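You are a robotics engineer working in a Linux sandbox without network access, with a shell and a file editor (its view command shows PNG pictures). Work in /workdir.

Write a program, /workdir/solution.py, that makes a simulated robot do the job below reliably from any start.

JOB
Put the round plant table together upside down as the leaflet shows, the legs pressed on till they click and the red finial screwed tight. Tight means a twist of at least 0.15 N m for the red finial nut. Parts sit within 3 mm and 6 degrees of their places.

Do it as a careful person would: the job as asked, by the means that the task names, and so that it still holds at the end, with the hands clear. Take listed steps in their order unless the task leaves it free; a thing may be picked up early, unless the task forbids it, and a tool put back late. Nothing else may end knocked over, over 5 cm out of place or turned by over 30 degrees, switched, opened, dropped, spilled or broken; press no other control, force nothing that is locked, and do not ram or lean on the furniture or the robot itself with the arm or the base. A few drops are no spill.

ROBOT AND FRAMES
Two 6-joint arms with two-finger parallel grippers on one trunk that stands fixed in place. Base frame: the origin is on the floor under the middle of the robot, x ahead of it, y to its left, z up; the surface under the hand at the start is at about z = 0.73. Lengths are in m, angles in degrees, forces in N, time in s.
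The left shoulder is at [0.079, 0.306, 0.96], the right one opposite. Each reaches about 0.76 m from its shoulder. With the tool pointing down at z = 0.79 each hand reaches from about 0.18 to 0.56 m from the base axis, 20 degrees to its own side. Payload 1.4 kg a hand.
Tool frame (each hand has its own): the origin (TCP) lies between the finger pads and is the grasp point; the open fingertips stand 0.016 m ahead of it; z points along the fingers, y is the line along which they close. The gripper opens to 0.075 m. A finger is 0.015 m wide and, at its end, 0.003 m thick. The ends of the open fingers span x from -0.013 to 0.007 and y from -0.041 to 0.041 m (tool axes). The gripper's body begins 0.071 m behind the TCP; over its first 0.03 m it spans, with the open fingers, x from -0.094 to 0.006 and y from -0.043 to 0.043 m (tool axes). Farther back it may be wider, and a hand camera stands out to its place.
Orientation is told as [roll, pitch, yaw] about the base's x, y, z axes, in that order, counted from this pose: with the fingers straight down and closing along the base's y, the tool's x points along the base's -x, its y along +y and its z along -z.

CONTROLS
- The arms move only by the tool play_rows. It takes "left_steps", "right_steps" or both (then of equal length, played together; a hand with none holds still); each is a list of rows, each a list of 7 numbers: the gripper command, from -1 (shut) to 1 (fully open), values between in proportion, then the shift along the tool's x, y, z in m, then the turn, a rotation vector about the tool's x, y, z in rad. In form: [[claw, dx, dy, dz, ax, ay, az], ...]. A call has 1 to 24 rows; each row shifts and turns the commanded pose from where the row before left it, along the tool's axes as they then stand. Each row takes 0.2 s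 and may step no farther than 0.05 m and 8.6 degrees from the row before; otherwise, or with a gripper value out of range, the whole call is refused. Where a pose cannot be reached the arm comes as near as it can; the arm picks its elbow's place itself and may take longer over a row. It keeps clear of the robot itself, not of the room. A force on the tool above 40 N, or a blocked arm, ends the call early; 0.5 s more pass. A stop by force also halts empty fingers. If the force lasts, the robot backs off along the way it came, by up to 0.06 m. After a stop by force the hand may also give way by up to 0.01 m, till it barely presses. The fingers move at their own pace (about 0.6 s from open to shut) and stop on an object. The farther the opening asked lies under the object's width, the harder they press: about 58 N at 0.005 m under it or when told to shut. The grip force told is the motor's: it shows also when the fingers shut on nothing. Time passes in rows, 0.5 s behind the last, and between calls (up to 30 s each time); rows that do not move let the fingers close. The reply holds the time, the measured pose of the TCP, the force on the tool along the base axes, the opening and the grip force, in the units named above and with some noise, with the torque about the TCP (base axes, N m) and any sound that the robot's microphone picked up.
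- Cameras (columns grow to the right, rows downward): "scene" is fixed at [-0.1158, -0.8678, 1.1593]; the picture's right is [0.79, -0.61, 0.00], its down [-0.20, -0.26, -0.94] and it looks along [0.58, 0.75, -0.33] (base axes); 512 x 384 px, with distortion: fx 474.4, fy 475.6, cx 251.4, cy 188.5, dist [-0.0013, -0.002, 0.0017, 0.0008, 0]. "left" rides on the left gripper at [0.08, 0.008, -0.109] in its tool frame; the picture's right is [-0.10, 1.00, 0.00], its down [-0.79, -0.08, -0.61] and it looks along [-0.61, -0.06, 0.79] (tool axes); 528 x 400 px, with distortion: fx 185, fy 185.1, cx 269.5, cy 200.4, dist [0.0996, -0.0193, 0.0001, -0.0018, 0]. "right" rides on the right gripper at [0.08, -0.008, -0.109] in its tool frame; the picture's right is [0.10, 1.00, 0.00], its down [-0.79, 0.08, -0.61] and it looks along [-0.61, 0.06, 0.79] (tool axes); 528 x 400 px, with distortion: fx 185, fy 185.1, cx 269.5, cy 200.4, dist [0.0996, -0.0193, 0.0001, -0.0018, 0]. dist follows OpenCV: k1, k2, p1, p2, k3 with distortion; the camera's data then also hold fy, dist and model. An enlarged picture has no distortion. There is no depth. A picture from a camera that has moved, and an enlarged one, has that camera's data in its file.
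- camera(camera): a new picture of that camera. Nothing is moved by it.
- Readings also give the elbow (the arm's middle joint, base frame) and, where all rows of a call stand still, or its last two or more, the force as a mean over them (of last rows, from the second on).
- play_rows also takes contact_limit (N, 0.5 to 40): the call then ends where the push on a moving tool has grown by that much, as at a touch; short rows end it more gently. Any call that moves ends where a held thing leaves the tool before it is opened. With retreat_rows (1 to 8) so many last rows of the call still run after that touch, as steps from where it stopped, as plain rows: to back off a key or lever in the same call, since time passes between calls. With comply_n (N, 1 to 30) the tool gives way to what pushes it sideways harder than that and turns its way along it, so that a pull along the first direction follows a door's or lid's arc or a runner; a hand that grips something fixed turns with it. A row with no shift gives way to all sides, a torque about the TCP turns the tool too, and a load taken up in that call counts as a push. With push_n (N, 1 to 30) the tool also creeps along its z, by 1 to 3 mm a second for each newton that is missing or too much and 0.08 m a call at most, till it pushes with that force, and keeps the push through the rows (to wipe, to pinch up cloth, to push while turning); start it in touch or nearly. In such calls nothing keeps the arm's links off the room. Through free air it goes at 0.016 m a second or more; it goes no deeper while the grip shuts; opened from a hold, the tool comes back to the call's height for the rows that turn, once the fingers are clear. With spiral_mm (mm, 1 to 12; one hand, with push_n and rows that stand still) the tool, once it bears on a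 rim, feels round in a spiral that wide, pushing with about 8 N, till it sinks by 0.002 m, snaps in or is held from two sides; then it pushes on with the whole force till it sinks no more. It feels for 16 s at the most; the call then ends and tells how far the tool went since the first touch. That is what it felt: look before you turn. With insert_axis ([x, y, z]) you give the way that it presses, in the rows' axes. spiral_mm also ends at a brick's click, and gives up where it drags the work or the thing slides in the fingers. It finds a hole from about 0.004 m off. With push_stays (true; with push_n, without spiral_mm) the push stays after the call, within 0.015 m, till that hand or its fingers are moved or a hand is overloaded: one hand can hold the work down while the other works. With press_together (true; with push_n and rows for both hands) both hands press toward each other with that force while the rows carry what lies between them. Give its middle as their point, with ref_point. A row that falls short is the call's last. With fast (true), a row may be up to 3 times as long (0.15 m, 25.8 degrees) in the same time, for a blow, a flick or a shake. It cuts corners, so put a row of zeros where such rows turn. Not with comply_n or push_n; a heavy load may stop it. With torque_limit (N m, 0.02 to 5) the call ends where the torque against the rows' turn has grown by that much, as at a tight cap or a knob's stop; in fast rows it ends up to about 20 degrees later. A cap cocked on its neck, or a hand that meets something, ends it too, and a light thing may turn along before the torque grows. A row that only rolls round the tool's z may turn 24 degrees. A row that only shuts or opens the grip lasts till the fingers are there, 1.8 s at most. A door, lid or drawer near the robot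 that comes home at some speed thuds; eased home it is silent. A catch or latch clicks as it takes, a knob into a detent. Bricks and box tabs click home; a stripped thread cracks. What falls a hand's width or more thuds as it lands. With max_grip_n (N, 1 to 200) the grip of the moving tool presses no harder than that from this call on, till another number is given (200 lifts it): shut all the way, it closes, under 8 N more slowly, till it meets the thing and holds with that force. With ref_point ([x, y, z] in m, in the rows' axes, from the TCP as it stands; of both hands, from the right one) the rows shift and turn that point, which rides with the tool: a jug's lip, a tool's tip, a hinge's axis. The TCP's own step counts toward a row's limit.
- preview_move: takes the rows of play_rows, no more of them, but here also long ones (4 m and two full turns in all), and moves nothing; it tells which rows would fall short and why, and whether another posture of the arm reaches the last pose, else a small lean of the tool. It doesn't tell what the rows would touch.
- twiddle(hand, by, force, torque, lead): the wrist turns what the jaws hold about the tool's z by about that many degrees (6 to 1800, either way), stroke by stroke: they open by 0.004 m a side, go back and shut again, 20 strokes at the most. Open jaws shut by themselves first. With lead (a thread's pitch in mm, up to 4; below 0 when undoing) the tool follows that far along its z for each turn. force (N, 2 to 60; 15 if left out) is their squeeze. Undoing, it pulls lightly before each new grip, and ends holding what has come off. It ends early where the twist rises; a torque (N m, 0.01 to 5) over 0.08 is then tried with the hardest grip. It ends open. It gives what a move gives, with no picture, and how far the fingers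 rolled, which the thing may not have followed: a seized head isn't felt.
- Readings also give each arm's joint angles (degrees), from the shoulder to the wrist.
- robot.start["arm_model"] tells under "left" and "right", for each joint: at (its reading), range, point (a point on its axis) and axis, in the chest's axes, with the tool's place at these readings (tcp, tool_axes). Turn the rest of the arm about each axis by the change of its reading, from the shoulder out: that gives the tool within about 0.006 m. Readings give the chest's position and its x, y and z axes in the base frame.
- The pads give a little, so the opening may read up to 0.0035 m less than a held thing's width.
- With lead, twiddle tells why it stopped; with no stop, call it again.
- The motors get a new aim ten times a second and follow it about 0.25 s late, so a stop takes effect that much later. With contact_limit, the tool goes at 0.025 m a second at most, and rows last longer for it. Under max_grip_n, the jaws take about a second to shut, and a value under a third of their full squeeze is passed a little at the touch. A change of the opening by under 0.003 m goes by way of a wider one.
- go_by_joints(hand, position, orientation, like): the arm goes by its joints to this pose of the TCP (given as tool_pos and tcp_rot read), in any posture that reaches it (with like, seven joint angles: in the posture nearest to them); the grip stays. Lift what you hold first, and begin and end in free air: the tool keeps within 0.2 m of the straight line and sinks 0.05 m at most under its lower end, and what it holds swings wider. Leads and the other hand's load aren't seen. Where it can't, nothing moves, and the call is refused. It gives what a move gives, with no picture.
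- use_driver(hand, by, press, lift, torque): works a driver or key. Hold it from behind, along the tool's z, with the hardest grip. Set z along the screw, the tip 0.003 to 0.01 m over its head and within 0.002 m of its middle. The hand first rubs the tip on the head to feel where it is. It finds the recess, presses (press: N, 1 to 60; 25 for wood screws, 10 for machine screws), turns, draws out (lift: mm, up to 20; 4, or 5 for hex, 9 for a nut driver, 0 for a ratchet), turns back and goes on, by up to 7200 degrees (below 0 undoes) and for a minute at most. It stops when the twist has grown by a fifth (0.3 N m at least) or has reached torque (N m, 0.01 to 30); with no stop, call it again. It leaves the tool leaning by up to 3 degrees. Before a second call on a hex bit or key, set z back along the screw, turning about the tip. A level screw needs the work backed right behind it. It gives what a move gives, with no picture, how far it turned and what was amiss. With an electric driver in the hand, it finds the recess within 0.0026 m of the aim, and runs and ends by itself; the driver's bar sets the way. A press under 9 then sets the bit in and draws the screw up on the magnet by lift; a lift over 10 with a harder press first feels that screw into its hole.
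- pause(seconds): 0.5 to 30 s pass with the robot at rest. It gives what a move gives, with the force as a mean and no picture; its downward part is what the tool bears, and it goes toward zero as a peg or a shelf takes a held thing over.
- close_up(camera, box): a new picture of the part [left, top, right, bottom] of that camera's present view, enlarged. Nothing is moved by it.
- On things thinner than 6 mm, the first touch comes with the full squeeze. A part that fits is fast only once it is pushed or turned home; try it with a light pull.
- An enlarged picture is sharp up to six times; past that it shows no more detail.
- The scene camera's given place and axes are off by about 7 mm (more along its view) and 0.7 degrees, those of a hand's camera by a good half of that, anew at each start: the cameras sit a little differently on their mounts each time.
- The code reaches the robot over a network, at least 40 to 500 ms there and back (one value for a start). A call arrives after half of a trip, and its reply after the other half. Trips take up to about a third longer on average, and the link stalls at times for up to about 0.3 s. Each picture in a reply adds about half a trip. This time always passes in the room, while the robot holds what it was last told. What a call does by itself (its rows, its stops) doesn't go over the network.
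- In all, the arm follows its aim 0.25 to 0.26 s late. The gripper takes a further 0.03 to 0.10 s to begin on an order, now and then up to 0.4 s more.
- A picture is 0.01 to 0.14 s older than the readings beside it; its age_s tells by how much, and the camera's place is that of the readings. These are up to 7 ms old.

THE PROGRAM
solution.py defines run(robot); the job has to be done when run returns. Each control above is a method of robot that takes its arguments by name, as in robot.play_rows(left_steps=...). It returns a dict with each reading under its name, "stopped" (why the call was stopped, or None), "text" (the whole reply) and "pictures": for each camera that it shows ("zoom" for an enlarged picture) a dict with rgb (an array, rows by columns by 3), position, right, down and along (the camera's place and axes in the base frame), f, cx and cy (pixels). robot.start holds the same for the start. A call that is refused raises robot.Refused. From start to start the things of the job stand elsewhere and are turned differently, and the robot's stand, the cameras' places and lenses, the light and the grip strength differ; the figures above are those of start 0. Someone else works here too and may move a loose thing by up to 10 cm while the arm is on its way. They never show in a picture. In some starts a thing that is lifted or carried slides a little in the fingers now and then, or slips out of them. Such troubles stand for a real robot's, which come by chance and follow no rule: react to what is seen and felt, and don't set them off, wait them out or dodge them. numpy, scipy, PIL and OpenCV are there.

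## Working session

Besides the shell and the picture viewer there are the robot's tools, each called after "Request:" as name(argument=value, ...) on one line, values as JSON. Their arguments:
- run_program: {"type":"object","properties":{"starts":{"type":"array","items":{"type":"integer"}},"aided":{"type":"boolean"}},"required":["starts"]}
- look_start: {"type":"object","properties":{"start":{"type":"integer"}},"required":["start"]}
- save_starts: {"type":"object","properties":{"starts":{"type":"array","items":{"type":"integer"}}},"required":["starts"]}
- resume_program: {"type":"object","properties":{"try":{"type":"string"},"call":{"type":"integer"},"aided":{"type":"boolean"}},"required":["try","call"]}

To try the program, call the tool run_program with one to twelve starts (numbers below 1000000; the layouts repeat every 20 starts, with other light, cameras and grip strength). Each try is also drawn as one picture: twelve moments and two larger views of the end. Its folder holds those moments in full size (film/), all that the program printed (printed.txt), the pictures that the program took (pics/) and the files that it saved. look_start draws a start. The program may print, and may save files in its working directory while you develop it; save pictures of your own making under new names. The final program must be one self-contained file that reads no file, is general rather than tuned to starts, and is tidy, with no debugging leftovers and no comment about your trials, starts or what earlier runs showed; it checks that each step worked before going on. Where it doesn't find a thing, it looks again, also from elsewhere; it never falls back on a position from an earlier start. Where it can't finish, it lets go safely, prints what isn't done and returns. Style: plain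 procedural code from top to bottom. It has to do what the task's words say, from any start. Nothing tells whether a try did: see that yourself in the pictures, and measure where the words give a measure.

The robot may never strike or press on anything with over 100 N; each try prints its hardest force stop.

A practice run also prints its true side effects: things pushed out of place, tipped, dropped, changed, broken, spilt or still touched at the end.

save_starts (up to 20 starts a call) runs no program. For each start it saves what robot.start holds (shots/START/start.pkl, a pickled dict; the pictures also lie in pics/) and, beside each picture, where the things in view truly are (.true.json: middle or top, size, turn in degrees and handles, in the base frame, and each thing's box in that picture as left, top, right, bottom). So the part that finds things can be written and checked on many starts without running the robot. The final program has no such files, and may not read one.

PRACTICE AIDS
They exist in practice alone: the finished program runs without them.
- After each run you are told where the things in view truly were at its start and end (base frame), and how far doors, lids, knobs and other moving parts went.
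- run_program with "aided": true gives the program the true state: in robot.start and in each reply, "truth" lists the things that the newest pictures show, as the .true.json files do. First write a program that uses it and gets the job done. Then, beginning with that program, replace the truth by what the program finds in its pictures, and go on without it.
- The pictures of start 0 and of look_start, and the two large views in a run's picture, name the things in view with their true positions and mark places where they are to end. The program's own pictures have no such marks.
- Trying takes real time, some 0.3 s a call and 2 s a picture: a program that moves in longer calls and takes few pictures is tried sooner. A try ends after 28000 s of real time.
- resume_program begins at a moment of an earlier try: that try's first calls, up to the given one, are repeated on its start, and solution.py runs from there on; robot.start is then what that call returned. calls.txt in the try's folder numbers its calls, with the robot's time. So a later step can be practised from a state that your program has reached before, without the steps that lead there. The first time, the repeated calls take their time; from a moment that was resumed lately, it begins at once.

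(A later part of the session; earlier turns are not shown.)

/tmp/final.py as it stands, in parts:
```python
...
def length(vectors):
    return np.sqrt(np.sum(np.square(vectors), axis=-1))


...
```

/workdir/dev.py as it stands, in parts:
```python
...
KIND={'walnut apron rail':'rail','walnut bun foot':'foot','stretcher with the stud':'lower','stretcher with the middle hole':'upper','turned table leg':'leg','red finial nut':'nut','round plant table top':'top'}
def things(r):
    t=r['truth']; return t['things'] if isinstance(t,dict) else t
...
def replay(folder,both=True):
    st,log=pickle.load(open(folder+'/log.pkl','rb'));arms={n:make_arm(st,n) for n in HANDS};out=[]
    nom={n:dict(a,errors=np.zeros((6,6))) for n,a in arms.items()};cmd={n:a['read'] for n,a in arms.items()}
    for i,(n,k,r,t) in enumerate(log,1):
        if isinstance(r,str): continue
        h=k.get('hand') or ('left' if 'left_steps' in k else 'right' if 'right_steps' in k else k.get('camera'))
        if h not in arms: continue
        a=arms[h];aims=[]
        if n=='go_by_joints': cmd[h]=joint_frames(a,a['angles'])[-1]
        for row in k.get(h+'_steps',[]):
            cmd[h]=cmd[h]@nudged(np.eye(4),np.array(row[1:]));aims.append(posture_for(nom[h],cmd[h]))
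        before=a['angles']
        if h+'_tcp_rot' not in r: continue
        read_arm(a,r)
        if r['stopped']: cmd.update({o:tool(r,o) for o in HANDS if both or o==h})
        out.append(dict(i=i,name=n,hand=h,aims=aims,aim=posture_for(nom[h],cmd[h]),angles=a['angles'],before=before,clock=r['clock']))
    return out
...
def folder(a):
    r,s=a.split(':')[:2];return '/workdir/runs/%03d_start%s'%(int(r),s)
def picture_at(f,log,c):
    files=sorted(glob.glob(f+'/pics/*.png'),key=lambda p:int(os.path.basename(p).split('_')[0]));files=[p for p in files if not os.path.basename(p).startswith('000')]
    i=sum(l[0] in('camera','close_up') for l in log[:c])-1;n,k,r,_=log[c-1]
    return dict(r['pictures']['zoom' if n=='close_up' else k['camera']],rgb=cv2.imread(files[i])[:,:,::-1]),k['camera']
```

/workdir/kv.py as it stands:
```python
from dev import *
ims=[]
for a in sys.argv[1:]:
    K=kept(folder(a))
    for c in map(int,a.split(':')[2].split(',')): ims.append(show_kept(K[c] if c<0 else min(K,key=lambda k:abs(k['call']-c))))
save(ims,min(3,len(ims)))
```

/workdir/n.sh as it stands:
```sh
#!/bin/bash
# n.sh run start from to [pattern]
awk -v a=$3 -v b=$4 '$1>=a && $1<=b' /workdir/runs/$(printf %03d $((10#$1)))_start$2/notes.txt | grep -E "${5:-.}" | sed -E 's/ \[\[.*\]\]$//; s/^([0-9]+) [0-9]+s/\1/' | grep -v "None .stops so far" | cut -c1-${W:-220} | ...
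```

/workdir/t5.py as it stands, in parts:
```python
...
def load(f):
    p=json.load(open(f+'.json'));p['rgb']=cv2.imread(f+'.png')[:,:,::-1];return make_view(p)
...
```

Request:
run_program(starts=[220,221,222,223,224,225,226,227,228,229], aided=true)

```text
start 220: the program ran to its end; ended at 902 s after 542 calls; force stops 0; side effects: none; picture: runs/033_start220/film.png
truly, at the start (base frame, m): walnut apron rail middle [0.58, -0.478, 0.751], turned 172.0 degrees; walnut bun foot middle [0.243, -0.015, 0.744], turned 17.0 degrees; walnut apron rail middle [0.548, -0.317, 0.754], turned 30.0 degrees; walnut bun foot middle [0.46, 0.361, 0.74], turned 6.0 degrees; walnut apron rail middle [0.443, -0.358, 0.754], turned 175.0 degrees; walnut bun foot middle [0.423, 0.18, 0.749], turned 14.0 degrees; walnut apron rail middle [0.578, -0.417, 0.751], turned 21.0 degrees; walnut bun foot middle [0.594, 0.216, 0.74], turned 19.0 degrees; stretcher with the stud middle [0.37, -0.355, 0.756], turned -90.0 degrees; stretcher with the middle hole middle [0.305, -0.355, 0.753], turned -90.0 degrees; turned table leg middle [0.49, 0.265, 0.817], turned -90.0 degrees; turned table leg middle [0.49, 0.203, 0.817], turned -90.0 degrees; turned table leg middle [0.49, 0.141, 0.817], turned -90.0 degrees; turned table leg middle [0.49, 0.079, 0.817], turned -90.0 degrees; red finial nut middle [0.259, 0.264, 0.748], turned -81.0 degrees; round plant table top middle [0.405, -0.09, 0.755], turned -90.0 degrees
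truly, at the end (base frame, m): walnut apron rail middle [0.344, -0.09, 0.77], turned -91.0 degrees; walnut bun foot middle [0.465, -0.03, 0.912], turned 135.0 degrees; walnut apron rail middle [0.405, -0.03, 0.77], turned 0.0 degrees; walnut bun foot middle [0.344, -0.15, 0.912], turned 49.0 degrees; walnut apron rail middle [0.464, -0.091, 0.77], turned -90.0 degrees; walnut bun foot middle [0.464, -0.15, 0.912], turned -93.0 degrees; walnut apron rail middle [0.404, -0.15, 0.77], turned 0.0 degrees; walnut bun foot middle [0.345, -0.029, 0.912], turned 18.0 degrees; stretcher with the stud middle [0.404, -0.09, 0.9], turned 44.0 degrees; stretcher with the middle hole middle [0.405, -0.09, 0.896], turned -46.0 degrees; turned table leg middle [0.464, -0.15, 0.833], turned -121.0 degrees; turned table leg middle [0.344, -0.15, 0.833], turned 154.0 degrees; turned table leg middle [0.465, -0.03, 0.833], turned -75.0 degrees; turned table leg middle [0.345, -0.03, 0.833], turned -90.0 degrees; red finial nut middle [0.404, -0.09, 0.911], turned 137.0 degrees
Setback: the leg slipped out of the fingers
The table is put together.
calls 542 pics 131 real 1333 cpu 93 MB 237

start 221: the program ran to its end; ended at 1166 s after 581 calls; force stops 0; side effects: none; picture: runs/033_start221/film.png
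truly, at the start (base frame, m): walnut apron rail middle [0.351, -0.31, 0.754], turned -79.0 degrees; walnut bun foot middle [0.31, 0.12, 0.749], turned -29.0 degrees; walnut apron rail middle [0.416, -0.232, 0.754], turned -179.0 degrees; walnut bun foot middle [0.593, 0.262, 0.74], turned -18.0 degrees; walnut apron rail middle [0.212, -0.33, 0.745], turned -142.0 degrees; walnut bun foot middle [0.199, 0.0, 0.74], turned 145.0 degrees; walnut apron rail middle [0.548, -0.519, 0.745], turned 53.0 degrees; walnut bun foot middle [0.241, 0.127, 0.74], turned -46.0 degrees; stretcher with the stud middle [0.397, -0.401, 0.752], turned -89.0 degrees; stretcher with the middle hole middle [0.574, -0.276, 0.736], turned 94.0 degrees; turned table leg middle [0.49, 0.265, 0.817], turned -90.0 degrees; turned table leg middle [0.49, 0.203, 0.817], turned -90.0 degrees; turned table leg middle [0.49, 0.141, 0.817], turned -90.0 degrees; turned table leg middle [0.49, 0.079, 0.817], turned -90.0 degrees; red finial nut middle [0.33, 0.271, 0.748], turned 28.0 degrees; round plant table top middle [0.405, -0.09, 0.755], turned -90.0 degrees
truly, at the end (base frame, m): walnut apron rail middle [0.404, -0.03, 0.77], turned -180.0 degrees; walnut bun foot middle [0.344, -0.15, 0.912], turned 15.0 degrees; walnut apron rail middle [0.404, -0.15, 0.77], turned -180.0 degrees; walnut bun foot middle [0.344, -0.03, 0.912], turned -75.0 degrees; walnut apron rail middle [0.464, -0.09, 0.77], turned -90.0 degrees; walnut bun foot middle [0.464, -0.03, 0.912], turned 175.0 degrees; walnut apron rail middle [0.344, -0.09, 0.77], turned -90.0 degrees; walnut bun foot middle [0.464, -0.15, 0.912], turned -121.0 degrees; stretcher with the stud middle [0.404, -0.09, 0.9], turned 45.0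 degrees; stretcher with the middle hole middle [0.404, -0.09, 0.896], turned 135.0 degrees; turned table leg middle [0.464, -0.149, 0.833], turned -60.0 degrees; turned table leg middle [0.344, -0.15, 0.833], turned 139.0 degrees; turned table leg middle [0.464, -0.029, 0.833], turned -90.0 degrees; turned table leg middle [0.344, -0.03, 0.833], turned -89.0 degrees; red finial nut middle [0.404, -0.09, 0.911], turned 59.0 degrees
Setback: the fingers missed the nut
Setback: the nut is not seen where it was
The table is put together.
calls 581 pics 148 real 1650 cpu 115 MB 258

start 222: the program ran to its end; ended at 1051 s after 539 calls; force stops 0; side effects: none; picture: runs/033_start222/film.png
truly, at the start (base frame, m): walnut apron rail middle [0.415, -0.531, 0.736], turned -23.0 degrees; walnut bun foot middle [0.297, 0.374, 0.74], turned 74.0 degrees; walnut apron rail middle [0.396, -0.407, 0.754], turned 90.0 degrees; walnut bun foot middle [0.572, 0.289, 0.74], turned 46.0 degrees; walnut apron rail middle [0.256, -0.187, 0.754], turned 95.0 degrees; walnut bun foot middle [0.213, -0.106, 0.74], turned 38.0 degrees; walnut apron rail middle [0.452, -0.354, 0.754], turned 125.0 degrees; walnut bun foot middle [0.569, 0.109, 0.743], turned -67.0 degrees; stretcher with the stud middle [0.48, -0.263, 0.752], turned -4.0 degrees; stretcher with the middle hole middle [0.306, -0.318, 0.745], turned -179.0 degrees; turned table leg middle [0.49, 0.265, 0.817], turned -90.0 degrees; turned table leg middle [0.49, 0.203, 0.817], turned -90.0 degrees; turned table leg middle [0.49, 0.141, 0.817], turned -90.0 degrees; turned table leg middle [0.49, 0.079, 0.817], turned -90.0 degrees; red finial nut middle [0.566, 0.054, 0.743], turned -174.0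 degrees; round plant table top middle [0.405, -0.09, 0.755], turned -90.0 degrees
truly, at the end (base frame, m): walnut apron rail middle [0.344, -0.089, 0.77], turned -90.0 degrees; walnut bun foot middle [0.463, -0.15, 0.912], turned 72.0 degrees; walnut apron rail middle [0.404, -0.03, 0.77], turned 179.0 degrees; walnut bun foot middle [0.344, -0.029, 0.912], turned 45.0 degrees; walnut apron rail middle [0.464, -0.091, 0.77], turned 89.0 degrees; walnut bun foot middle [0.464, -0.03, 0.912], turned -97.0 degrees; walnut apron rail middle [0.404, -0.15, 0.77], turned 180.0 degrees; walnut bun foot middle [0.343, -0.149, 0.912], turned -176.0 degrees; stretcher with the stud middle [0.404, -0.09, 0.9], turned 44.0 degrees; stretcher with the middle hole middle [0.404, -0.089, 0.896], turned -45.0 degrees; turned table leg middle [0.463, -0.15, 0.833], turned 150.0 degrees; turned table leg middle [0.343, -0.149, 0.833], turned -135.0 degrees; turned table leg middle [0.464, -0.03, 0.833], turned 165.0 degrees; turned table leg middle [0.344, -0.029, 0.833], turned -91.0 degrees; red finial nut middle [0.404, -0.09, 0.911], turned 177.0 degrees; yellow cloth middle [0.56, 0.429, 0.746], its own corners [[0.547, 0.525, 0.731], [0.475, 0.428, 0.731], [0.547, 0.339, 0.738], [0.656, 0.505, 0.732]], 30% lying open
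Setback: the foot is not seen where it was
The table is put together.
calls 539 pics 136 real 1569 cpu 103 MB 276

start 223: the program ran to its end; ended at 1191 s after 609 calls; force stops 0; side effects: none; picture: runs/033_start223/film.png
truly, at the start (base frame, m): walnut apron rail middle [0.579, -0.245, 0.745], turned -90.0 degrees; walnut bun foot middle [0.564, 0.217, 0.744], turned 25.0 degrees; walnut apron rail middle [0.529, -0.516, 0.736], turned 16.0 degrees; walnut bun foot middle [0.536, 0.161, 0.749], turned 0.0 degrees; walnut apron rail middle [0.576, -0.425, 0.736], turned -93.0 degrees; walnut bun foot middle [0.313, 0.076, 0.749], turned 53.0 degrees; walnut apron rail middle [0.363, -0.247, 0.754], turned 10.0 degrees; walnut bun foot middle [0.443, 0.203, 0.749], turned -171.0 degrees; stretcher with the stud middle [0.206, -0.263, 0.739], turned 88.0 degrees; stretcher with the middle hole middle [0.353, -0.396, 0.746], turned -124.0 degrees; turned table leg middle [0.49, 0.265, 0.817], turned -90.0 degrees; turned table leg middle [0.49, 0.203, 0.817], turned -90.0 degrees; turned table leg middle [0.49, 0.141, 0.817], turned -90.0 degrees; turned table leg middle [0.49, 0.079, 0.817], turned -90.0 degrees; red finial nut middle [0.352, 0.368, 0.739], turned 99.0 degrees; round plant table top middle [0.405, -0.09, 0.755], turned -90.0 degrees
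truly, at the end (base frame, m): walnut apron rail middle [0.405, -0.15, 0.77], turned 1.0 degrees; walnut bun foot middle [0.344, -0.03, 0.912], turned -12.0 degrees; walnut apron rail middle [0.404, -0.03, 0.77], turned 0.0 degrees; walnut bun foot middle [0.464, -0.03, 0.912], turned 59.0 degrees; walnut apron rail middle [0.344, -0.09, 0.77], turned 90.0 degrees; walnut bun foot middle [0.464, -0.15, 0.912], turned -127.0 degrees; walnut apron rail middle [0.464, -0.09, 0.77], turned 90.0 degrees; walnut bun foot middle [0.344, -0.15, 0.912], turned -94.0 degrees; stretcher with the stud middle [0.404, -0.09, 0.9], turned 45.0 degrees; stretcher with the middle hole middle [0.404, -0.09, 0.896], turned -45.0 degrees; turned table leg middle [0.464, -0.15, 0.833], turned -121.0 degrees; turned table leg middle [0.344, -0.15, 0.833], turned -60.0 degrees; turned table leg middle [0.464, -0.03, 0.833], turned -75.0 degrees; turned table leg middle [0.344, -0.03, 0.833], turned -91.0 degrees; red finial nut middle [0.404, -0.09, 0.911], turned 119.0 degrees; yellow cloth middle [0.56, 0.429, 0.746], its own corners [[0.547, 0.525, 0.731], [0.475, 0.428, 0.731], [0.547, 0.339, 0.738], [0.656, 0.505, 0.732]], 30% lying open
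The table is put together.
calls 609 pics 146 real 1681 cpu 127 MB 269

start 224: the program ran to its end; ended at 1035 s after 654 calls; force stops 0; side effects: none; picture: runs/033_start224/film.png
truly, at the start (base frame, m): walnut apron rail middle [0.548, -0.333, 0.754], turned -92.0 degrees; walnut bun foot middle [0.346, 0.133, 0.749], turned 8.0 degrees; walnut apron rail middle [0.486, -0.247, 0.754], turned -163.0 degrees; walnut bun foot middle [0.582, 0.175, 0.74], turned 161.0 degrees; walnut apron rail middle [0.22, -0.239, 0.75], turned 18.0 degrees; walnut bun foot middle [0.498, 0.335, 0.74], turned 97.0 degrees; walnut apron rail middle [0.427, -0.481, 0.754], turned 114.0 degrees; walnut bun foot middle [0.258, 0.25, 0.749], turned 147.0 degrees; stretcher with the stud middle [0.37, -0.355, 0.756], turned -90.0 degrees; stretcher with the middle hole middle [0.309, -0.341, 0.753], turned 86.0 degrees; turned table leg middle [0.49, 0.265, 0.817], turned -90.0 degrees; turned table leg middle [0.49, 0.203, 0.817], turned -90.0 degrees; turned table leg middle [0.49, 0.141, 0.817], turned -90.0 degrees; turned table leg middle [0.49, 0.079, 0.817], turned -90.0 degrees; red finial nut middle [0.233, -0.024, 0.739], turned -3.0 degrees; round plant table top middle [0.405, -0.09, 0.755], turned -90.0 degrees
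truly, at the end (base frame, m): walnut apron rail middle [0.345, -0.09, 0.77], turned -90.0 degrees; walnut bun foot middle [0.345, -0.15, 0.912], turned 143.0 degrees; walnut apron rail middle [0.405, -0.15, 0.77], turned 179.0 degrees; walnut bun foot middle [0.346, -0.03, 0.912], turned 161.0 degrees; walnut apron rail middle [0.465, -0.091, 0.77], turned 90.0 degrees; walnut bun foot middle [0.465, -0.031, 0.912], turned 141.0 degrees; walnut apron rail middle [0.406, -0.03, 0.77], turned 180.0 degrees; walnut bun foot middle [0.465, -0.151, 0.912], turned -4.0 degrees; stretcher with the stud middle [0.405, -0.091, 0.9], turned -136.0 degrees; stretcher with the middle hole middle [0.405, -0.09, 0.896], turned 135.0 degrees; turned table leg middle [0.465, -0.15, 0.833], turned 166.0 degrees; turned table leg middle [0.345, -0.15, 0.833], turned -174.0 degrees; turned table leg middle [0.466, -0.03, 0.833], turned -45.0 degrees; turned table leg middle [0.346, -0.03, 0.833], turned -91.0 degrees; red finial nut middle [0.405, -0.091, 0.911], turned 73.0 degrees
Setback: the rail does not go on
Setback: the nut is not down and tight
The table is put together.
calls 654 pics 141 real 1680 cpu 93 MB 271

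start 225: the program ran to its end; ended at 1361 s after 757 calls; force stops 0; side effects: none; picture: runs/033_start225/film.png
truly, at the start (base frame, m): walnut apron rail middle [0.316, -0.319, 0.736], turned -77.0 degrees; walnut bun foot middle [0.45, 0.151, 0.749], turned 176.0 degrees; walnut apron rail middle [0.625, -0.477, 0.754], turned 47.0 degrees; walnut bun foot middle [0.468, 0.353, 0.74], turned -105.0 degrees; walnut apron rail middle [0.682, -0.332, 0.736], turned 77.0 degrees; walnut bun foot middle [0.529, 0.117, 0.749], turned 118.0 degrees; walnut apron rail middle [0.517, -0.268, 0.754], turned -108.0 degrees; walnut bun foot middle [0.673, 0.018, 0.74], turned -103.0 degrees; stretcher with the stud middle [0.47, -0.355, 0.756], turned -90.0 degrees; stretcher with the middle hole middle [0.405, -0.355, 0.753], turned -90.0 degrees; turned table leg middle [0.59, 0.265, 0.817], turned -90.0 degrees; turned table leg middle [0.59, 0.203, 0.817], turned -90.0 degrees; turned table leg middle [0.59, 0.141, 0.817], turned -90.0 degrees; turned table leg middle [0.59, 0.079, 0.817], turned -90.0 degrees; red finial nut middle [0.318, 0.092, 0.739], turned 46.0 degrees; round plant table top middle [0.505, -0.09, 0.755], turned -90.0 degrees
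truly, at the end (base frame, m): walnut apron rail middle [0.564, -0.087, 0.77], turned 91.0 degrees; walnut bun foot middle [0.563, -0.027, 0.912], turned -153.0 degrees; walnut apron rail middle [0.505, -0.147, 0.77], turned 1.0 degrees; walnut bun foot middle [0.565, -0.147, 0.912], turned -8.0 degrees; walnut apron rail middle [0.444, -0.088, 0.77], turned -90.0 degrees; walnut bun foot middle [0.445, -0.149, 0.912], turned 133.0 degrees; walnut apron rail middle [0.504, -0.028, 0.77], turned -178.0 degrees; walnut bun foot middle [0.725, -0.003, 0.74], turned 124.0 degrees; stretcher with the stud middle [0.505, -0.088, 0.9], turned 46.0 degrees; stretcher with the middle hole middle [0.504, -0.088, 0.896], turned 136.0 degrees; turned table leg middle [0.565, -0.147, 0.833], turned -164.0 degrees; turned table leg middle [0.563, -0.027, 0.833], turned -75.0 degrees; turned table leg middle [0.445, -0.148, 0.833], turned -90.0 degrees; turned table leg middle [0.443, -0.028, 0.833], turned -90.0 degrees; red finial nut middle [0.505, -0.088, 0.911], turned 28.0 degrees
Setback: the fingers missed the rail
Setback: the rail is not seen where it was
Setback: no grip leads the nut to its place
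Setback: the fingers missed the foot
Setback: no grip leads the foot to its place
Setback: no grip leads the foot to its place
Setback: no grip leads the foot to its place
Setback: no grip leads the foot to its place
Setback: no grip leads the foot to its place
Setback: no grip leads the foot to its place
Not done: foot
calls 757 pics 175 real 2119 cpu 272 MB 272

start 226: the program ran to its end; ended at 938 s after 503 calls; force stops 0; side effects: none; picture: runs/033_start226/film.png
truly, at the start (base frame, m): walnut apron rail middle [0.477, -0.279, 0.754], turned 99.0 degrees; walnut bun foot middle [0.577, 0.082, 0.74], turned -112.0 degrees; walnut apron rail middle [0.582, -0.457, 0.751], turned 12.0 degrees; walnut bun foot middle [0.543, 0.256, 0.749], turned 15.0 degrees; walnut apron rail middle [0.58, -0.241, 0.745], turned 103.0 degrees; walnut bun foot middle [0.404, 0.18, 0.749], turned 0.0 degrees; walnut apron rail middle [0.482, -0.387, 0.754], turned 5.0 degrees; walnut bun foot middle [0.203, 0.071, 0.74], turned -143.0 degrees; stretcher with the stud middle [0.37, -0.355, 0.756], turned -90.0 degrees; stretcher with the middle hole middle [0.305, -0.355, 0.753], turned -90.0 degrees; turned table leg middle [0.49, 0.265, 0.817], turned -90.0 degrees; turned table leg middle [0.49, 0.203, 0.817], turned -90.0 degrees; turned table leg middle [0.49, 0.141, 0.817], turned -90.0 degrees; turned table leg middle [0.49, 0.079, 0.817], turned -90.0 degrees; red finial nut middle [0.29, 0.283, 0.748], turned -97.0 degrees; round plant table top middle [0.405, -0.09, 0.755], turned -90.0 degrees
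truly, at the end (base frame, m): walnut apron rail middle [0.464, -0.089, 0.77], turned 91.0 degrees; walnut bun foot middle [0.344, -0.03, 0.912], turned -112.0 degrees; walnut apron rail middle [0.345, -0.09, 0.77], turned 90.0 degrees; walnut bun foot middle [0.464, -0.029, 0.912], turned -105.0 degrees; walnut apron rail middle [0.405, -0.149, 0.77], turned 0.0 degrees; walnut bun foot middle [0.345, -0.15, 0.912], turned 75.0 degrees; walnut apron rail middle [0.405, -0.029, 0.77], turned 1.0 degrees; walnut bun foot middle [0.465, -0.149, 0.912], turned -39.0 degrees; stretcher with the stud middle [0.405, -0.089, 0.9], turned 45.0 degrees; stretcher with the middle hole middle [0.405, -0.089, 0.896], turned 135.0 degrees; turned table leg middle [0.465, -0.149, 0.833], turned -60.0 degrees; turned table leg middle [0.345, -0.149, 0.833], turned -59.0 degrees; turned table leg middle [0.464, -0.029, 0.833], turned -75.0 degrees; turned table leg middle [0.344, -0.03, 0.833], turned -89.0 degrees; red finial nut middle [0.405, -0.089, 0.911], turned -81.0 degrees
The table is put together.
calls 503 pics 122 real 1413 cpu 78 MB 231

start 227: the program ran to its end; ended at 861 s after 491 calls; force stops 0; side effects: none; picture: runs/033_start227/film.png
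truly, at the start (base frame, m): walnut apron rail middle [0.22, 0.208, 0.75], turned 20.0 degrees; walnut bun foot middle [0.216, 0.482, 0.74], turned 172.0 degrees; walnut apron rail middle [0.444, -0.046, 0.753], turned 127.0 degrees; walnut bun foot middle [0.573, 0.531, 0.74], turned 18.0 degrees; walnut apron rail middle [0.458, 0.197, 0.754], turned 164.0 degrees; walnut bun foot middle [0.223, 0.388, 0.74], turned 37.0 degrees; walnut apron rail middle [0.686, 0.0, 0.745], turned 126.0 degrees; walnut bun foot middle [0.572, 0.365, 0.74], turned 19.0 degrees; stretcher with the stud middle [0.37, 0.095, 0.756], turned -90.0 degrees; stretcher with the middle hole middle [0.305, 0.095, 0.753], turned -90.0 degrees; turned table leg middle [0.49, 0.715, 0.817], turned -90.0 degrees; turned table leg middle [0.49, 0.653, 0.817], turned -90.0 degrees; turned table leg middle [0.49, 0.591, 0.817], turned -90.0 degrees; turned table leg middle [0.49, 0.529, 0.817], turned -90.0 degrees; red finial nut middle [0.277, 0.62, 0.748], turned -27.0 degrees; round plant table top middle [0.405, 0.36, 0.755], turned -90.0 degrees
truly, at the end (base frame, m): walnut apron rail middle [0.464, 0.361, 0.77], turned 90.0 degrees; walnut bun foot middle [0.464, 0.301, 0.912], turned 172.0 degrees; walnut apron rail middle [0.344, 0.36, 0.77], turned -90.0 degrees; walnut bun foot middle [0.344, 0.3, 0.912], turned 18.0 degrees; walnut apron rail middle [0.405, 0.42, 0.77], turned -180.0 degrees; walnut bun foot middle [0.464, 0.42, 0.912], turned -114.0 degrees; walnut apron rail middle [0.405, 0.301, 0.77], turned -180.0 degrees; walnut bun foot middle [0.344, 0.421, 0.912], turned -27.0 degrees; stretcher with the stud middle [0.404, 0.36, 0.9], turned 45.0 degrees; stretcher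 with the middle hole middle [0.404, 0.36, 0.896], turned -45.0 degrees; turned table leg middle [0.344, 0.3, 0.833], turned -89.0 degrees; turned table leg middle [0.344, 0.42, 0.833], turned -90.0 degrees; turned table leg middle [0.464, 0.3, 0.833], turned -90.0 degrees; turned table leg middle [0.464, 0.42, 0.833], turned -90.0 degrees; red finial nut middle [0.404, 0.36, 0.911], turned -143.0 degrees; round plant table top middle [0.404, 0.36, 0.755], turned -90.0 degrees
The table is put together.
calls 491 pics 122 real 1320 cpu 90 MB 265

start 228: the program ran to its end; ended at 1103 s after 563 calls; force stops 0; side effects: none; picture: runs/033_start228/film.png
truly, at the start (base frame, m): walnut apron rail middle [0.567, -0.496, 0.752], turned 123.0 degrees; walnut bun foot middle [0.366, 0.287, 0.749], turned -121.0 degrees; walnut apron rail middle [0.339, -0.407, 0.754], turned 90.0 degrees; walnut bun foot middle [0.361, 0.392, 0.74], turned 60.0 degrees; walnut apron rail middle [0.574, -0.367, 0.751], turned -11.0 degrees; walnut bun foot middle [0.259, 0.162, 0.749], turned -79.0 degrees; walnut apron rail middle [0.551, -0.332, 0.754], turned -180.0 degrees; walnut bun foot middle [0.334, 0.073, 0.749], turned 98.0 degrees; stretcher with the stud middle [0.37, -0.355, 0.756], turned -90.0 degrees; stretcher with the middle hole middle [0.305, -0.355, 0.753], turned -90.0 degrees; turned table leg middle [0.49, 0.265, 0.817], turned -90.0 degrees; turned table leg middle [0.49, 0.203, 0.817], turned -90.0 degrees; turned table leg middle [0.49, 0.141, 0.817], turned -90.0 degrees; turned table leg middle [0.49, 0.079, 0.817], turned -90.0 degrees; red finial nut middle [0.6, 0.221, 0.739], turned -141.0 degrees; round plant table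 top middle [0.405, -0.09, 0.755], turned -90.0 degrees
truly, at the end (base frame, m): walnut apron rail middle [0.406, -0.03, 0.77], turned 180.0 degrees; walnut bun foot middle [0.366, 0.287, 0.749], turned -121.0 degrees; walnut apron rail middle [0.465, -0.09, 0.77], turned -90.0 degrees; walnut bun foot middle [0.361, 0.392, 0.74], turned 60.0 degrees; walnut apron rail middle [0.406, -0.15, 0.77], turned 0.0 degrees; walnut bun foot middle [0.259, 0.162, 0.749], turned -79.0 degrees; walnut apron rail middle [0.551, -0.332, 0.754], turned 178.0 degrees; walnut bun foot middle [0.334, 0.073, 0.749], turned 98.0 degrees; stretcher with the stud middle [0.37, -0.355, 0.756], turned -90.0 degrees; stretcher with the middle hole middle [0.305, -0.355, 0.753], turned -90.0 degrees; turned table leg middle [0.49, 0.265, 0.817], turned -90.0 degrees; turned table leg middle [0.49, 0.203, 0.817], turned -90.0 degrees; turned table leg middle [0.49, 0.141, 0.817], turned -90.0 degrees; turned table leg middle [0.49, 0.079, 0.817], turned -90.0 degrees; red finial nut middle [0.6, 0.221, 0.739], turned -141.0 degrees
Setback: the fingers missed the rail
Setback: no grip leads the rail to its place
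Setback: the rail is not seen where it was
Setback: the rail is not seen where it was
Setback: no grip leads the rail to its place
Setback: no grip leads the rail to its place
Setback: the rail does not go on
Setback: no grip leads the rail to its place
Setback: no grip leads the rail to its place
Setback: the rail is not seen where it was
Setback: no rail is to be seen
Setback: no rail is to be seen
Setback: no rail is to be seen
Setback: no rail is to be seen
Not done: rail, leg, leg, leg, leg, lower, upper, nut, tightening, foot, foot, foot, foot
calls 563 pics 265 real 1597 cpu 442 MB 290

start 229: the program ran to its end; ended at 944 s after 542 calls; force stops 0; side effects: none; picture: runs/033_start229/film.png
truly, at the start (base frame, m): walnut apron rail middle [0.458, 0.103, 0.754], turned 137.0 degrees; walnut bun foot middle [0.316, 0.555, 0.749], turned -14.0 degrees; walnut apron rail middle [0.546, 0.155, 0.754], turned -89.0 degrees; walnut bun foot middle [0.578, 0.513, 0.74], turned -109.0 degrees; walnut apron rail middle [0.266, 0.095, 0.754], turned -95.0 degrees; walnut bun foot middle [0.433, 0.617, 0.749], turned -31.0 degrees; walnut apron rail middle [0.429, -0.039, 0.754], turned -84.0 degrees; walnut bun foot middle [0.28, 0.627, 0.749], turned 4.0 degrees; stretcher with the stud middle [0.219, 0.154, 0.739], turned -90.0 degrees; stretcher with the middle hole middle [0.567, -0.008, 0.746], turned -29.0 degrees; turned table leg middle [0.49, 0.715, 0.817], turned -90.0 degrees; turned table leg middle [0.49, 0.653, 0.817], turned -90.0 degrees; turned table leg middle [0.49, 0.591, 0.817], turned -90.0 degrees; turned table leg middle [0.49, 0.529, 0.817], turned -90.0 degrees; red finial nut middle [0.216, 0.58, 0.739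], turned -140.0 degrees; round plant table top middle [0.405, 0.36, 0.755], turned -90.0 degrees
truly, at the end (base frame, m): walnut apron rail middle [0.406, 0.42, 0.77], turned 179.0 degrees; walnut bun foot middle [0.465, 0.42, 0.912], turned -16.0 degrees; walnut apron rail middle [0.406, 0.3, 0.77], turned 0.0 degrees; walnut bun foot middle [0.345, 0.3, 0.912], turned -109.0 degrees; walnut apron rail middle [0.465, 0.36, 0.77], turned -90.0 degrees; walnut bun foot middle [0.345, 0.42, 0.912], turned -32.0 degrees; walnut apron rail middle [0.346, 0.361, 0.77], turned 90.0 degrees; walnut bun foot middle [0.465, 0.3, 0.912], turned 153.0 degrees; stretcher with the stud middle [0.406, 0.36, 0.9], turned 44.0 degrees; stretcher with the middle hole middle [0.406, 0.36, 0.896], turned -46.0 degrees; turned table leg middle [0.345, 0.3, 0.833], turned -89.0 degrees; turned table leg middle [0.346, 0.42, 0.833], turned -90.0 degrees; turned table leg middle [0.465, 0.3, 0.833], turned -90.0 degrees; turned table leg middle [0.466, 0.42, 0.833], turned -90.0 degrees; red finial nut middle [0.406, 0.36, 0.911], turned 133.0 degrees; round plant table top middle [0.405, 0.36, 0.755], turned -90.0 degrees
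Setback: the lower slipped out of the fingers
Setback: the foot is not seen where it was
The table is put together.
calls 542 pics 142 real 1424 cpu 112 MB 244
```

```bash
cd /workdir; export OMP_NUM_THREADS=1; cat > tr.py <<'E'
from dev import *
st,log=pickle.load(open(folder(sys.argv[1])+'/log.pkl','rb'));seen=[]
for c,(n,k,r,t) in enumerate(log,1):
    if not isinstance(r,str) and 'truth' in r and n in('camera','close_up'):
        for t in things(r):
            if KIND.get(t['name'])==sys.argv[2] and not any(length(np.subtract(t['centre'],s))<0.0025 for s in seen):
                seen.append(t['centre'])
                if c>=int((sys.argv+[0])[3]): print(c,t['centre'],t['yaw'],t.get('tilt'),end=' | ')
print()
E
python3 tr.py 033:228 rail; W=185 H=60 ./n.sh 033 228 20 400 "=====|plan|SETBACK|examine|closed|forget|final"
```

```text
1 [0.567, -0.496, 0.752] 123.0 14 | 1 [0.339, -0.407, 0.754] 90.0 0 | 1 [0.574, -0.367, 0.751] -11.0 8 | 1 [0.551, -0.332, 0.754] -180.0 0 | 101 [0.338, -0.407, 0.791] 90.0 1 | 104 [0.465, -0.09, 0.812] -90.0 0 | 107 [0.463, -0.092, 0.787] -90.0 1 | 114 [0.465, -0.091, 0.77] -90.0 0 | 148 [0.565, -0.496, 0.784] 123.0 14 | 150 [0.403, -0.03, 0.808] -179.0 4 | 152 [0.403, -0.03, 0.785] -179.0 4 | 161 [0.405, -0.03, 0.77] 180.0 0 | 220 [0.575, -0.355, 0.79] 8.0 8 | 222 [0.4, -0.151, 0.814] -1.0 1 | 225 [0.4, -0.151, 0.789] -1.0 1 | 236 [0.403, -0.151, 0.791] -1.0 1 | 262 [0.403, -0.154, 0.788] -2.0 1 | 305 [0.306, 0.168, 0.781] 65.0 2 | 314 [0.305, 0.173, 0.754] 66.0 0 | 323 [0.303, 0.17, 0.791] 66.0 1 | 325 [0.403, -0.15, 0.807] 0.0 1 | 328 [0.403, -0.151, 0.784] -1.0 1 | 336 [0.405, -0.15, 0.788] 0.0 2 | 341 [0.406, -0.15, 0.77] 0.0 1 | 
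21 examine upper <349.5 -352.1 749.8 yaw 93.6 tilt 1.9> -> upper <350.2 -352.9 748.2 yaw 93.4 tilt 0.8> True 0.916 189 0.95 0 0.997 3 [2.3 1.58 1.06 1.86]
22 examine lower <415.6 -349.1 746.2 yaw 93.1 tilt 1.4> -> lower <415.5 -349.3 746.4 yaw 93.1 tilt 0.5> True 0.899 208 0.88 0 0.938 2 [2.18 2.18 2.18 2.18 2.18 2.18 2.18 -0.0192 -0.235 
25 examine rail <379.6 -410.5 743.6 yaw 91.3 tilt 71.3> -> rail <387.5 -402.5 739.8 yaw 93.9 tilt 0.7> True 0.884 136 0.957 0 1 0 [0.628 0.628 0.554 1.23 1.23 0.0999 0.776 0.147 0.0919 
28 examine rail <614.5 -472.7 734.7 yaw 121.1 tilt 10.1> -> rail <617.9 -478.7 734.5 yaw 126.2 tilt 12.7> True 0.923 108 0.764 0 1 0 [1.18 0.517]
29 examine foot <362.1 396.8 729.6 yaw -0.0 tilt 0.1> -> foot <362.1 398.1 735.1 yaw 0.0 tilt 0.8> True 0.921 53.4 0.801 0 1 0 [1.24 0.507]
32 examine rail <338.8 -433.1 745.4 yaw 87.3 tilt 90.6> -> rail <369.2 -432.9 749.2 yaw 93.6 tilt 92.2> False 0.526 77.9 -0.803 0 0.429 0 [-0.17 -0.17 -0.382 0.245]
32 forget rail <338.8 -433.1 745.4 yaw 87.3 tilt 90.6> False
37 examine foot <353.7 75.8 738.6 yaw -0.0 tilt 0.2> -> foot <348.2 77.0 745.2 yaw 0.0 tilt 0.1> True 0.923 56.3 0.953 0 1 0 [1.29 0.618]
40 examine foot <373.3 291.6 738.6 yaw -0.0 tilt 0.3> -> foot <372.9 290.9 740.6 yaw -0.3 tilt 1.1> True 0.925 51.8 0.917 0 1 0 [1.28 0.551]
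41 examine nut <610.6 239.6 729.9 yaw 0.0 tilt 0.1> -> nut <610.9 239.5 729.3 yaw 0.0 tilt 0.6> True 0.925 50.9 0.967 0 1 0 [1.29 0.671]
43 forget rail <527.4 -335.1 736.3 yaw -1.6 tilt 1.0> True
49 examine rail <329.7 -411.0 738.2 yaw 90.2 tilt 0.0> -> rail <329.6 -406.1 766.6 yaw 92.4 tilt 178.1> False 0.571 100 -0.991 0.00725 1 2 [0.369 0.369 0.119 0.783]
49 forget rail <329.7 -411.0 738.2 yaw 90.2 tilt 0.0> False
52 examine rail <582.2 -346.2 739.5 yaw 135.7 tilt 0.9> -> rail <555.3 -313.9 785.8 yaw -18.0 tilt 90.5> True 0.577 79.1 0.132 0 0.853 0 [0.5 0.5 0.441 0.615 0.585 0.553 0.52 0.616 0.47
55 examine rail <832.4 -409.1 730.1 yaw -0.7 tilt 0.9> -> rail <831.2 -412.2 729.3 yaw 3.1 tilt 1.1> False 0.575 70.1 0.555 0.11 1 0 [0.452 0.452 0.671 0.657 0.642 0.245 0.216 0.345 0.3
58 examine rail <832.4 -409.1 730.1 yaw -0.7 tilt 0.9> -> rail <863.0 -398.3 732.7 yaw 4.3 tilt 13.5> False 0.797 120 0.908 0.258 1 0 [0.414 0.414 0.671 0.333 0.34 0.628 0.623 0.611 0.6
58 forget rail <832.4 -409.1 730.1 yaw -0.7 tilt 0.9> False
63 examine rail <755.1 -602.8 729.9 yaw -174.5 tilt 0.1> -> rail <754.7 -601.1 730.3 yaw -175.9 tilt 2.5> False 0.559 98.3 0 0 1 0 [0.573 0.573 0.486 0.039]
63 forget rail <755.1 -602.8 729.9 yaw -174.5 tilt 0.1> False
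69 examine rail <802.2 -471.6 729.9 yaw 93.2 tilt 0.3> -> rail <840.8 -450.2 735.6 yaw 93.3 tilt 90.2> False 0.66 77.9 0.27 0.14 1 0 [0.432 0.432 0.282 0.393 0.37 0.13 0.0724 0.299 0.32
69 forget rail <802.2 -471.6 729.9 yaw 93.2 tilt 0.3> False
72 examine rail <802.6 -445.0 735.8 yaw 92.2 tilt 88.9> -> rail <816.4 -450.6 730.8 yaw 94.4 tilt 12.6> False 0.701 91.1 0.57 0.168 1 0 [-0.0849 -0.0849 0.101 0.678 0.666 0.295 0.223 0.
75 examine rail <802.6 -445.0 735.8 yaw 92.2 tilt 88.9> -> rail <815.2 -442.2 729.8 yaw 94.8 tilt 2.0> False 0.647 76.4 0.451 0.163 1 0 [0.174 0.174 0.436 0.563 0.662 0.117 0.156 0.532 
75 forget rail <802.6 -445.0 735.8 yaw 92.2 tilt 88.9> False
84 examine rail <785.8 -592.9 729.4 yaw 3.6 tilt 80.5> -> rail <778.5 -620.7 730.4 yaw 87.3 tilt 1.2> False 0.589 61.2 0.82 0.26 1 0 [0.0719 0.0719 0.39 0.615 0.596 0.363 0.311 0.456 0.
84 forget rail <785.8 -592.9 729.4 yaw 3.6 tilt 80.5> False
90 examine rail <614.9 -348.9 735.5 yaw 172.9 tilt 2.3> -> rail <615.2 -350.1 737.2 yaw 168.4 tilt 2.4> True 0.736 64 0.0199 0 0.746 0 [0.775 0.775 0.745 0.414]
90 ===== rail <387.5 -402.5 739.8 yaw 93.9 tilt 0.7>
90 plan rail 2.32 13
95 examine rail <387.5 -402.5 739.8 yaw 93.9 tilt 0.7> -> rail <387.1 -402.5 739.6 yaw 93.5 tilt 0.7> True 0.919 119 0.958 0 1 0 [1.26 0.539]
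99 closed 12.2 50.6 [-0.4 -0.4 -1.0|0.09 0.11 -0.02]
101 plan rail 1 1
114 final rail [(-0.1 -0.4 -0.8) (-0.3 -0.4 -0.5)]
118 ===== rail <555.3 -313.9 785.8 yaw -18.0 tilt 90.5>
118 plan rail 3.85 16
122 examine rail <555.3 -313.9 785.8 yaw -18.0 tilt 90.5> -> rail <556.9 -311.9 783.8 yaw -39.5 tilt 91.5> True 0.601 96.2 0.0682 0 1 0 [0.649 0.649 0.638 0.647 0.634 0.418 0.515 0.449 
127 closed 0 39.9 [1.0 -0.5 0.7|0.50 -0.42 -0.32]
130 SETBACK the fingers missed the rail
130 ===== rail <615.2 -350.1 737.2 yaw 168.4 tilt 2.4>
134 examine rail <615.2 -350.1 737.2 yaw 168.4 tilt 2.4> -> rail <617.8 -348.1 735.3 yaw 171.3 tilt 6.8> True 0.79 67.9 0.0272 0 0.582 0 [0.841 0.841 0.798 0.774]
134 SETBACK no grip leads the rail to its place
134 ===== rail <617.9 -478.7 734.5 yaw 126.2 tilt 12.7>
134 plan rail 2.67 3
137 examine rail <617.9 -478.7 734.5 yaw 126.2 tilt 12.7> -> rail <617.3 -480.3 736.4 yaw 125.9 tilt 13.9> True 0.924 92.4 0.839 0 1 0 [1.19 0.514]
146 closed 12.2 50.8 [-0.7 1.0 -0.3|1.77 -0.24 0.32]
148 plan rail 1.28 1
161 final rail [(1.6 0.3 -0.6) (1.6 0.3 -1.0)]
165 ===== rail <556.9 -311.9 783.8 yaw -39.5 tilt 91.5>
165 plan rail 3.53 7
168 examine rail <556.9 -311.9 783.8 yaw -39.5 tilt 91.5> -> rail <550.9 -328.0 784.6 yaw -166.5 tilt 89.5> False 0.623 96.6 -0.0395 0 1 0 [0.45 0.45 0.416 0.427 0.652 0.465 0.534 0.391
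169 examine rail <556.9 -311.9 783.8 yaw -39.5 tilt 91.5> -> rail <553.6 -320.2 784.9 yaw -66.3 tilt 93.3> False 0.549 87.8 0.0355 0 1 0 [0.49 0.49 0.384 0.449 0.404 0.326 0.325 0.423 0
172 examine rail <556.9 -311.9 783.8 yaw -39.5 tilt 91.5> -> rail <567.2 -340.9 786.0 yaw -172.1 tilt 90.0> False 0.598 100 0.0299 0.0567 1 0 [0.115 0.115 0.142 0.462]
172 forget rail <556.9 -311.9 783.8 yaw -39.5 tilt 91.5> True
172 SETBACK the rail is not seen where it was
178 examine rail <788.0 -415.2 736.6 yaw 104.3 tilt 91.3> -> rail <838.7 -404.0 774.8 yaw -93.5 tilt 90.6> True 0.896 43.9 0.501 0.224 0.983 0 [-0.266 -0.266 -0.27 0.537 0.591 -0.177 -0
178 ===== rail <838.7 -404.0 774.8 yaw -93.5 tilt 90.6>
178 plan rail 5.98 6
181 examine rail <838.7 -404.0 774.8 yaw -93.5 tilt 90.6> -> rail <791.8 -409.9 776.6 yaw 4.5 tilt 91.2> False 0.562 89.3 -0.602 0 1 1.61 [0.339 0.339 0.303 0.827]
184 examine rail <838.7 -404.0 774.8 yaw -93.5 tilt 90.6> -> rail <833.4 -403.7 777.4 yaw -126.8 tilt 91.1> False 0.52 62.9 -0.891 0 1 0 [0.295 0.295 0.295 0.048]
184 forget rail <838.7 -404.0 774.8 yaw -93.5 tilt 90.6> True
```

```bash
cd /workdir; export OMP_NUM_THREADS=1; python3 kv.py 033:228:52,90,122,134,168,178
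```

```text
(no output)
```

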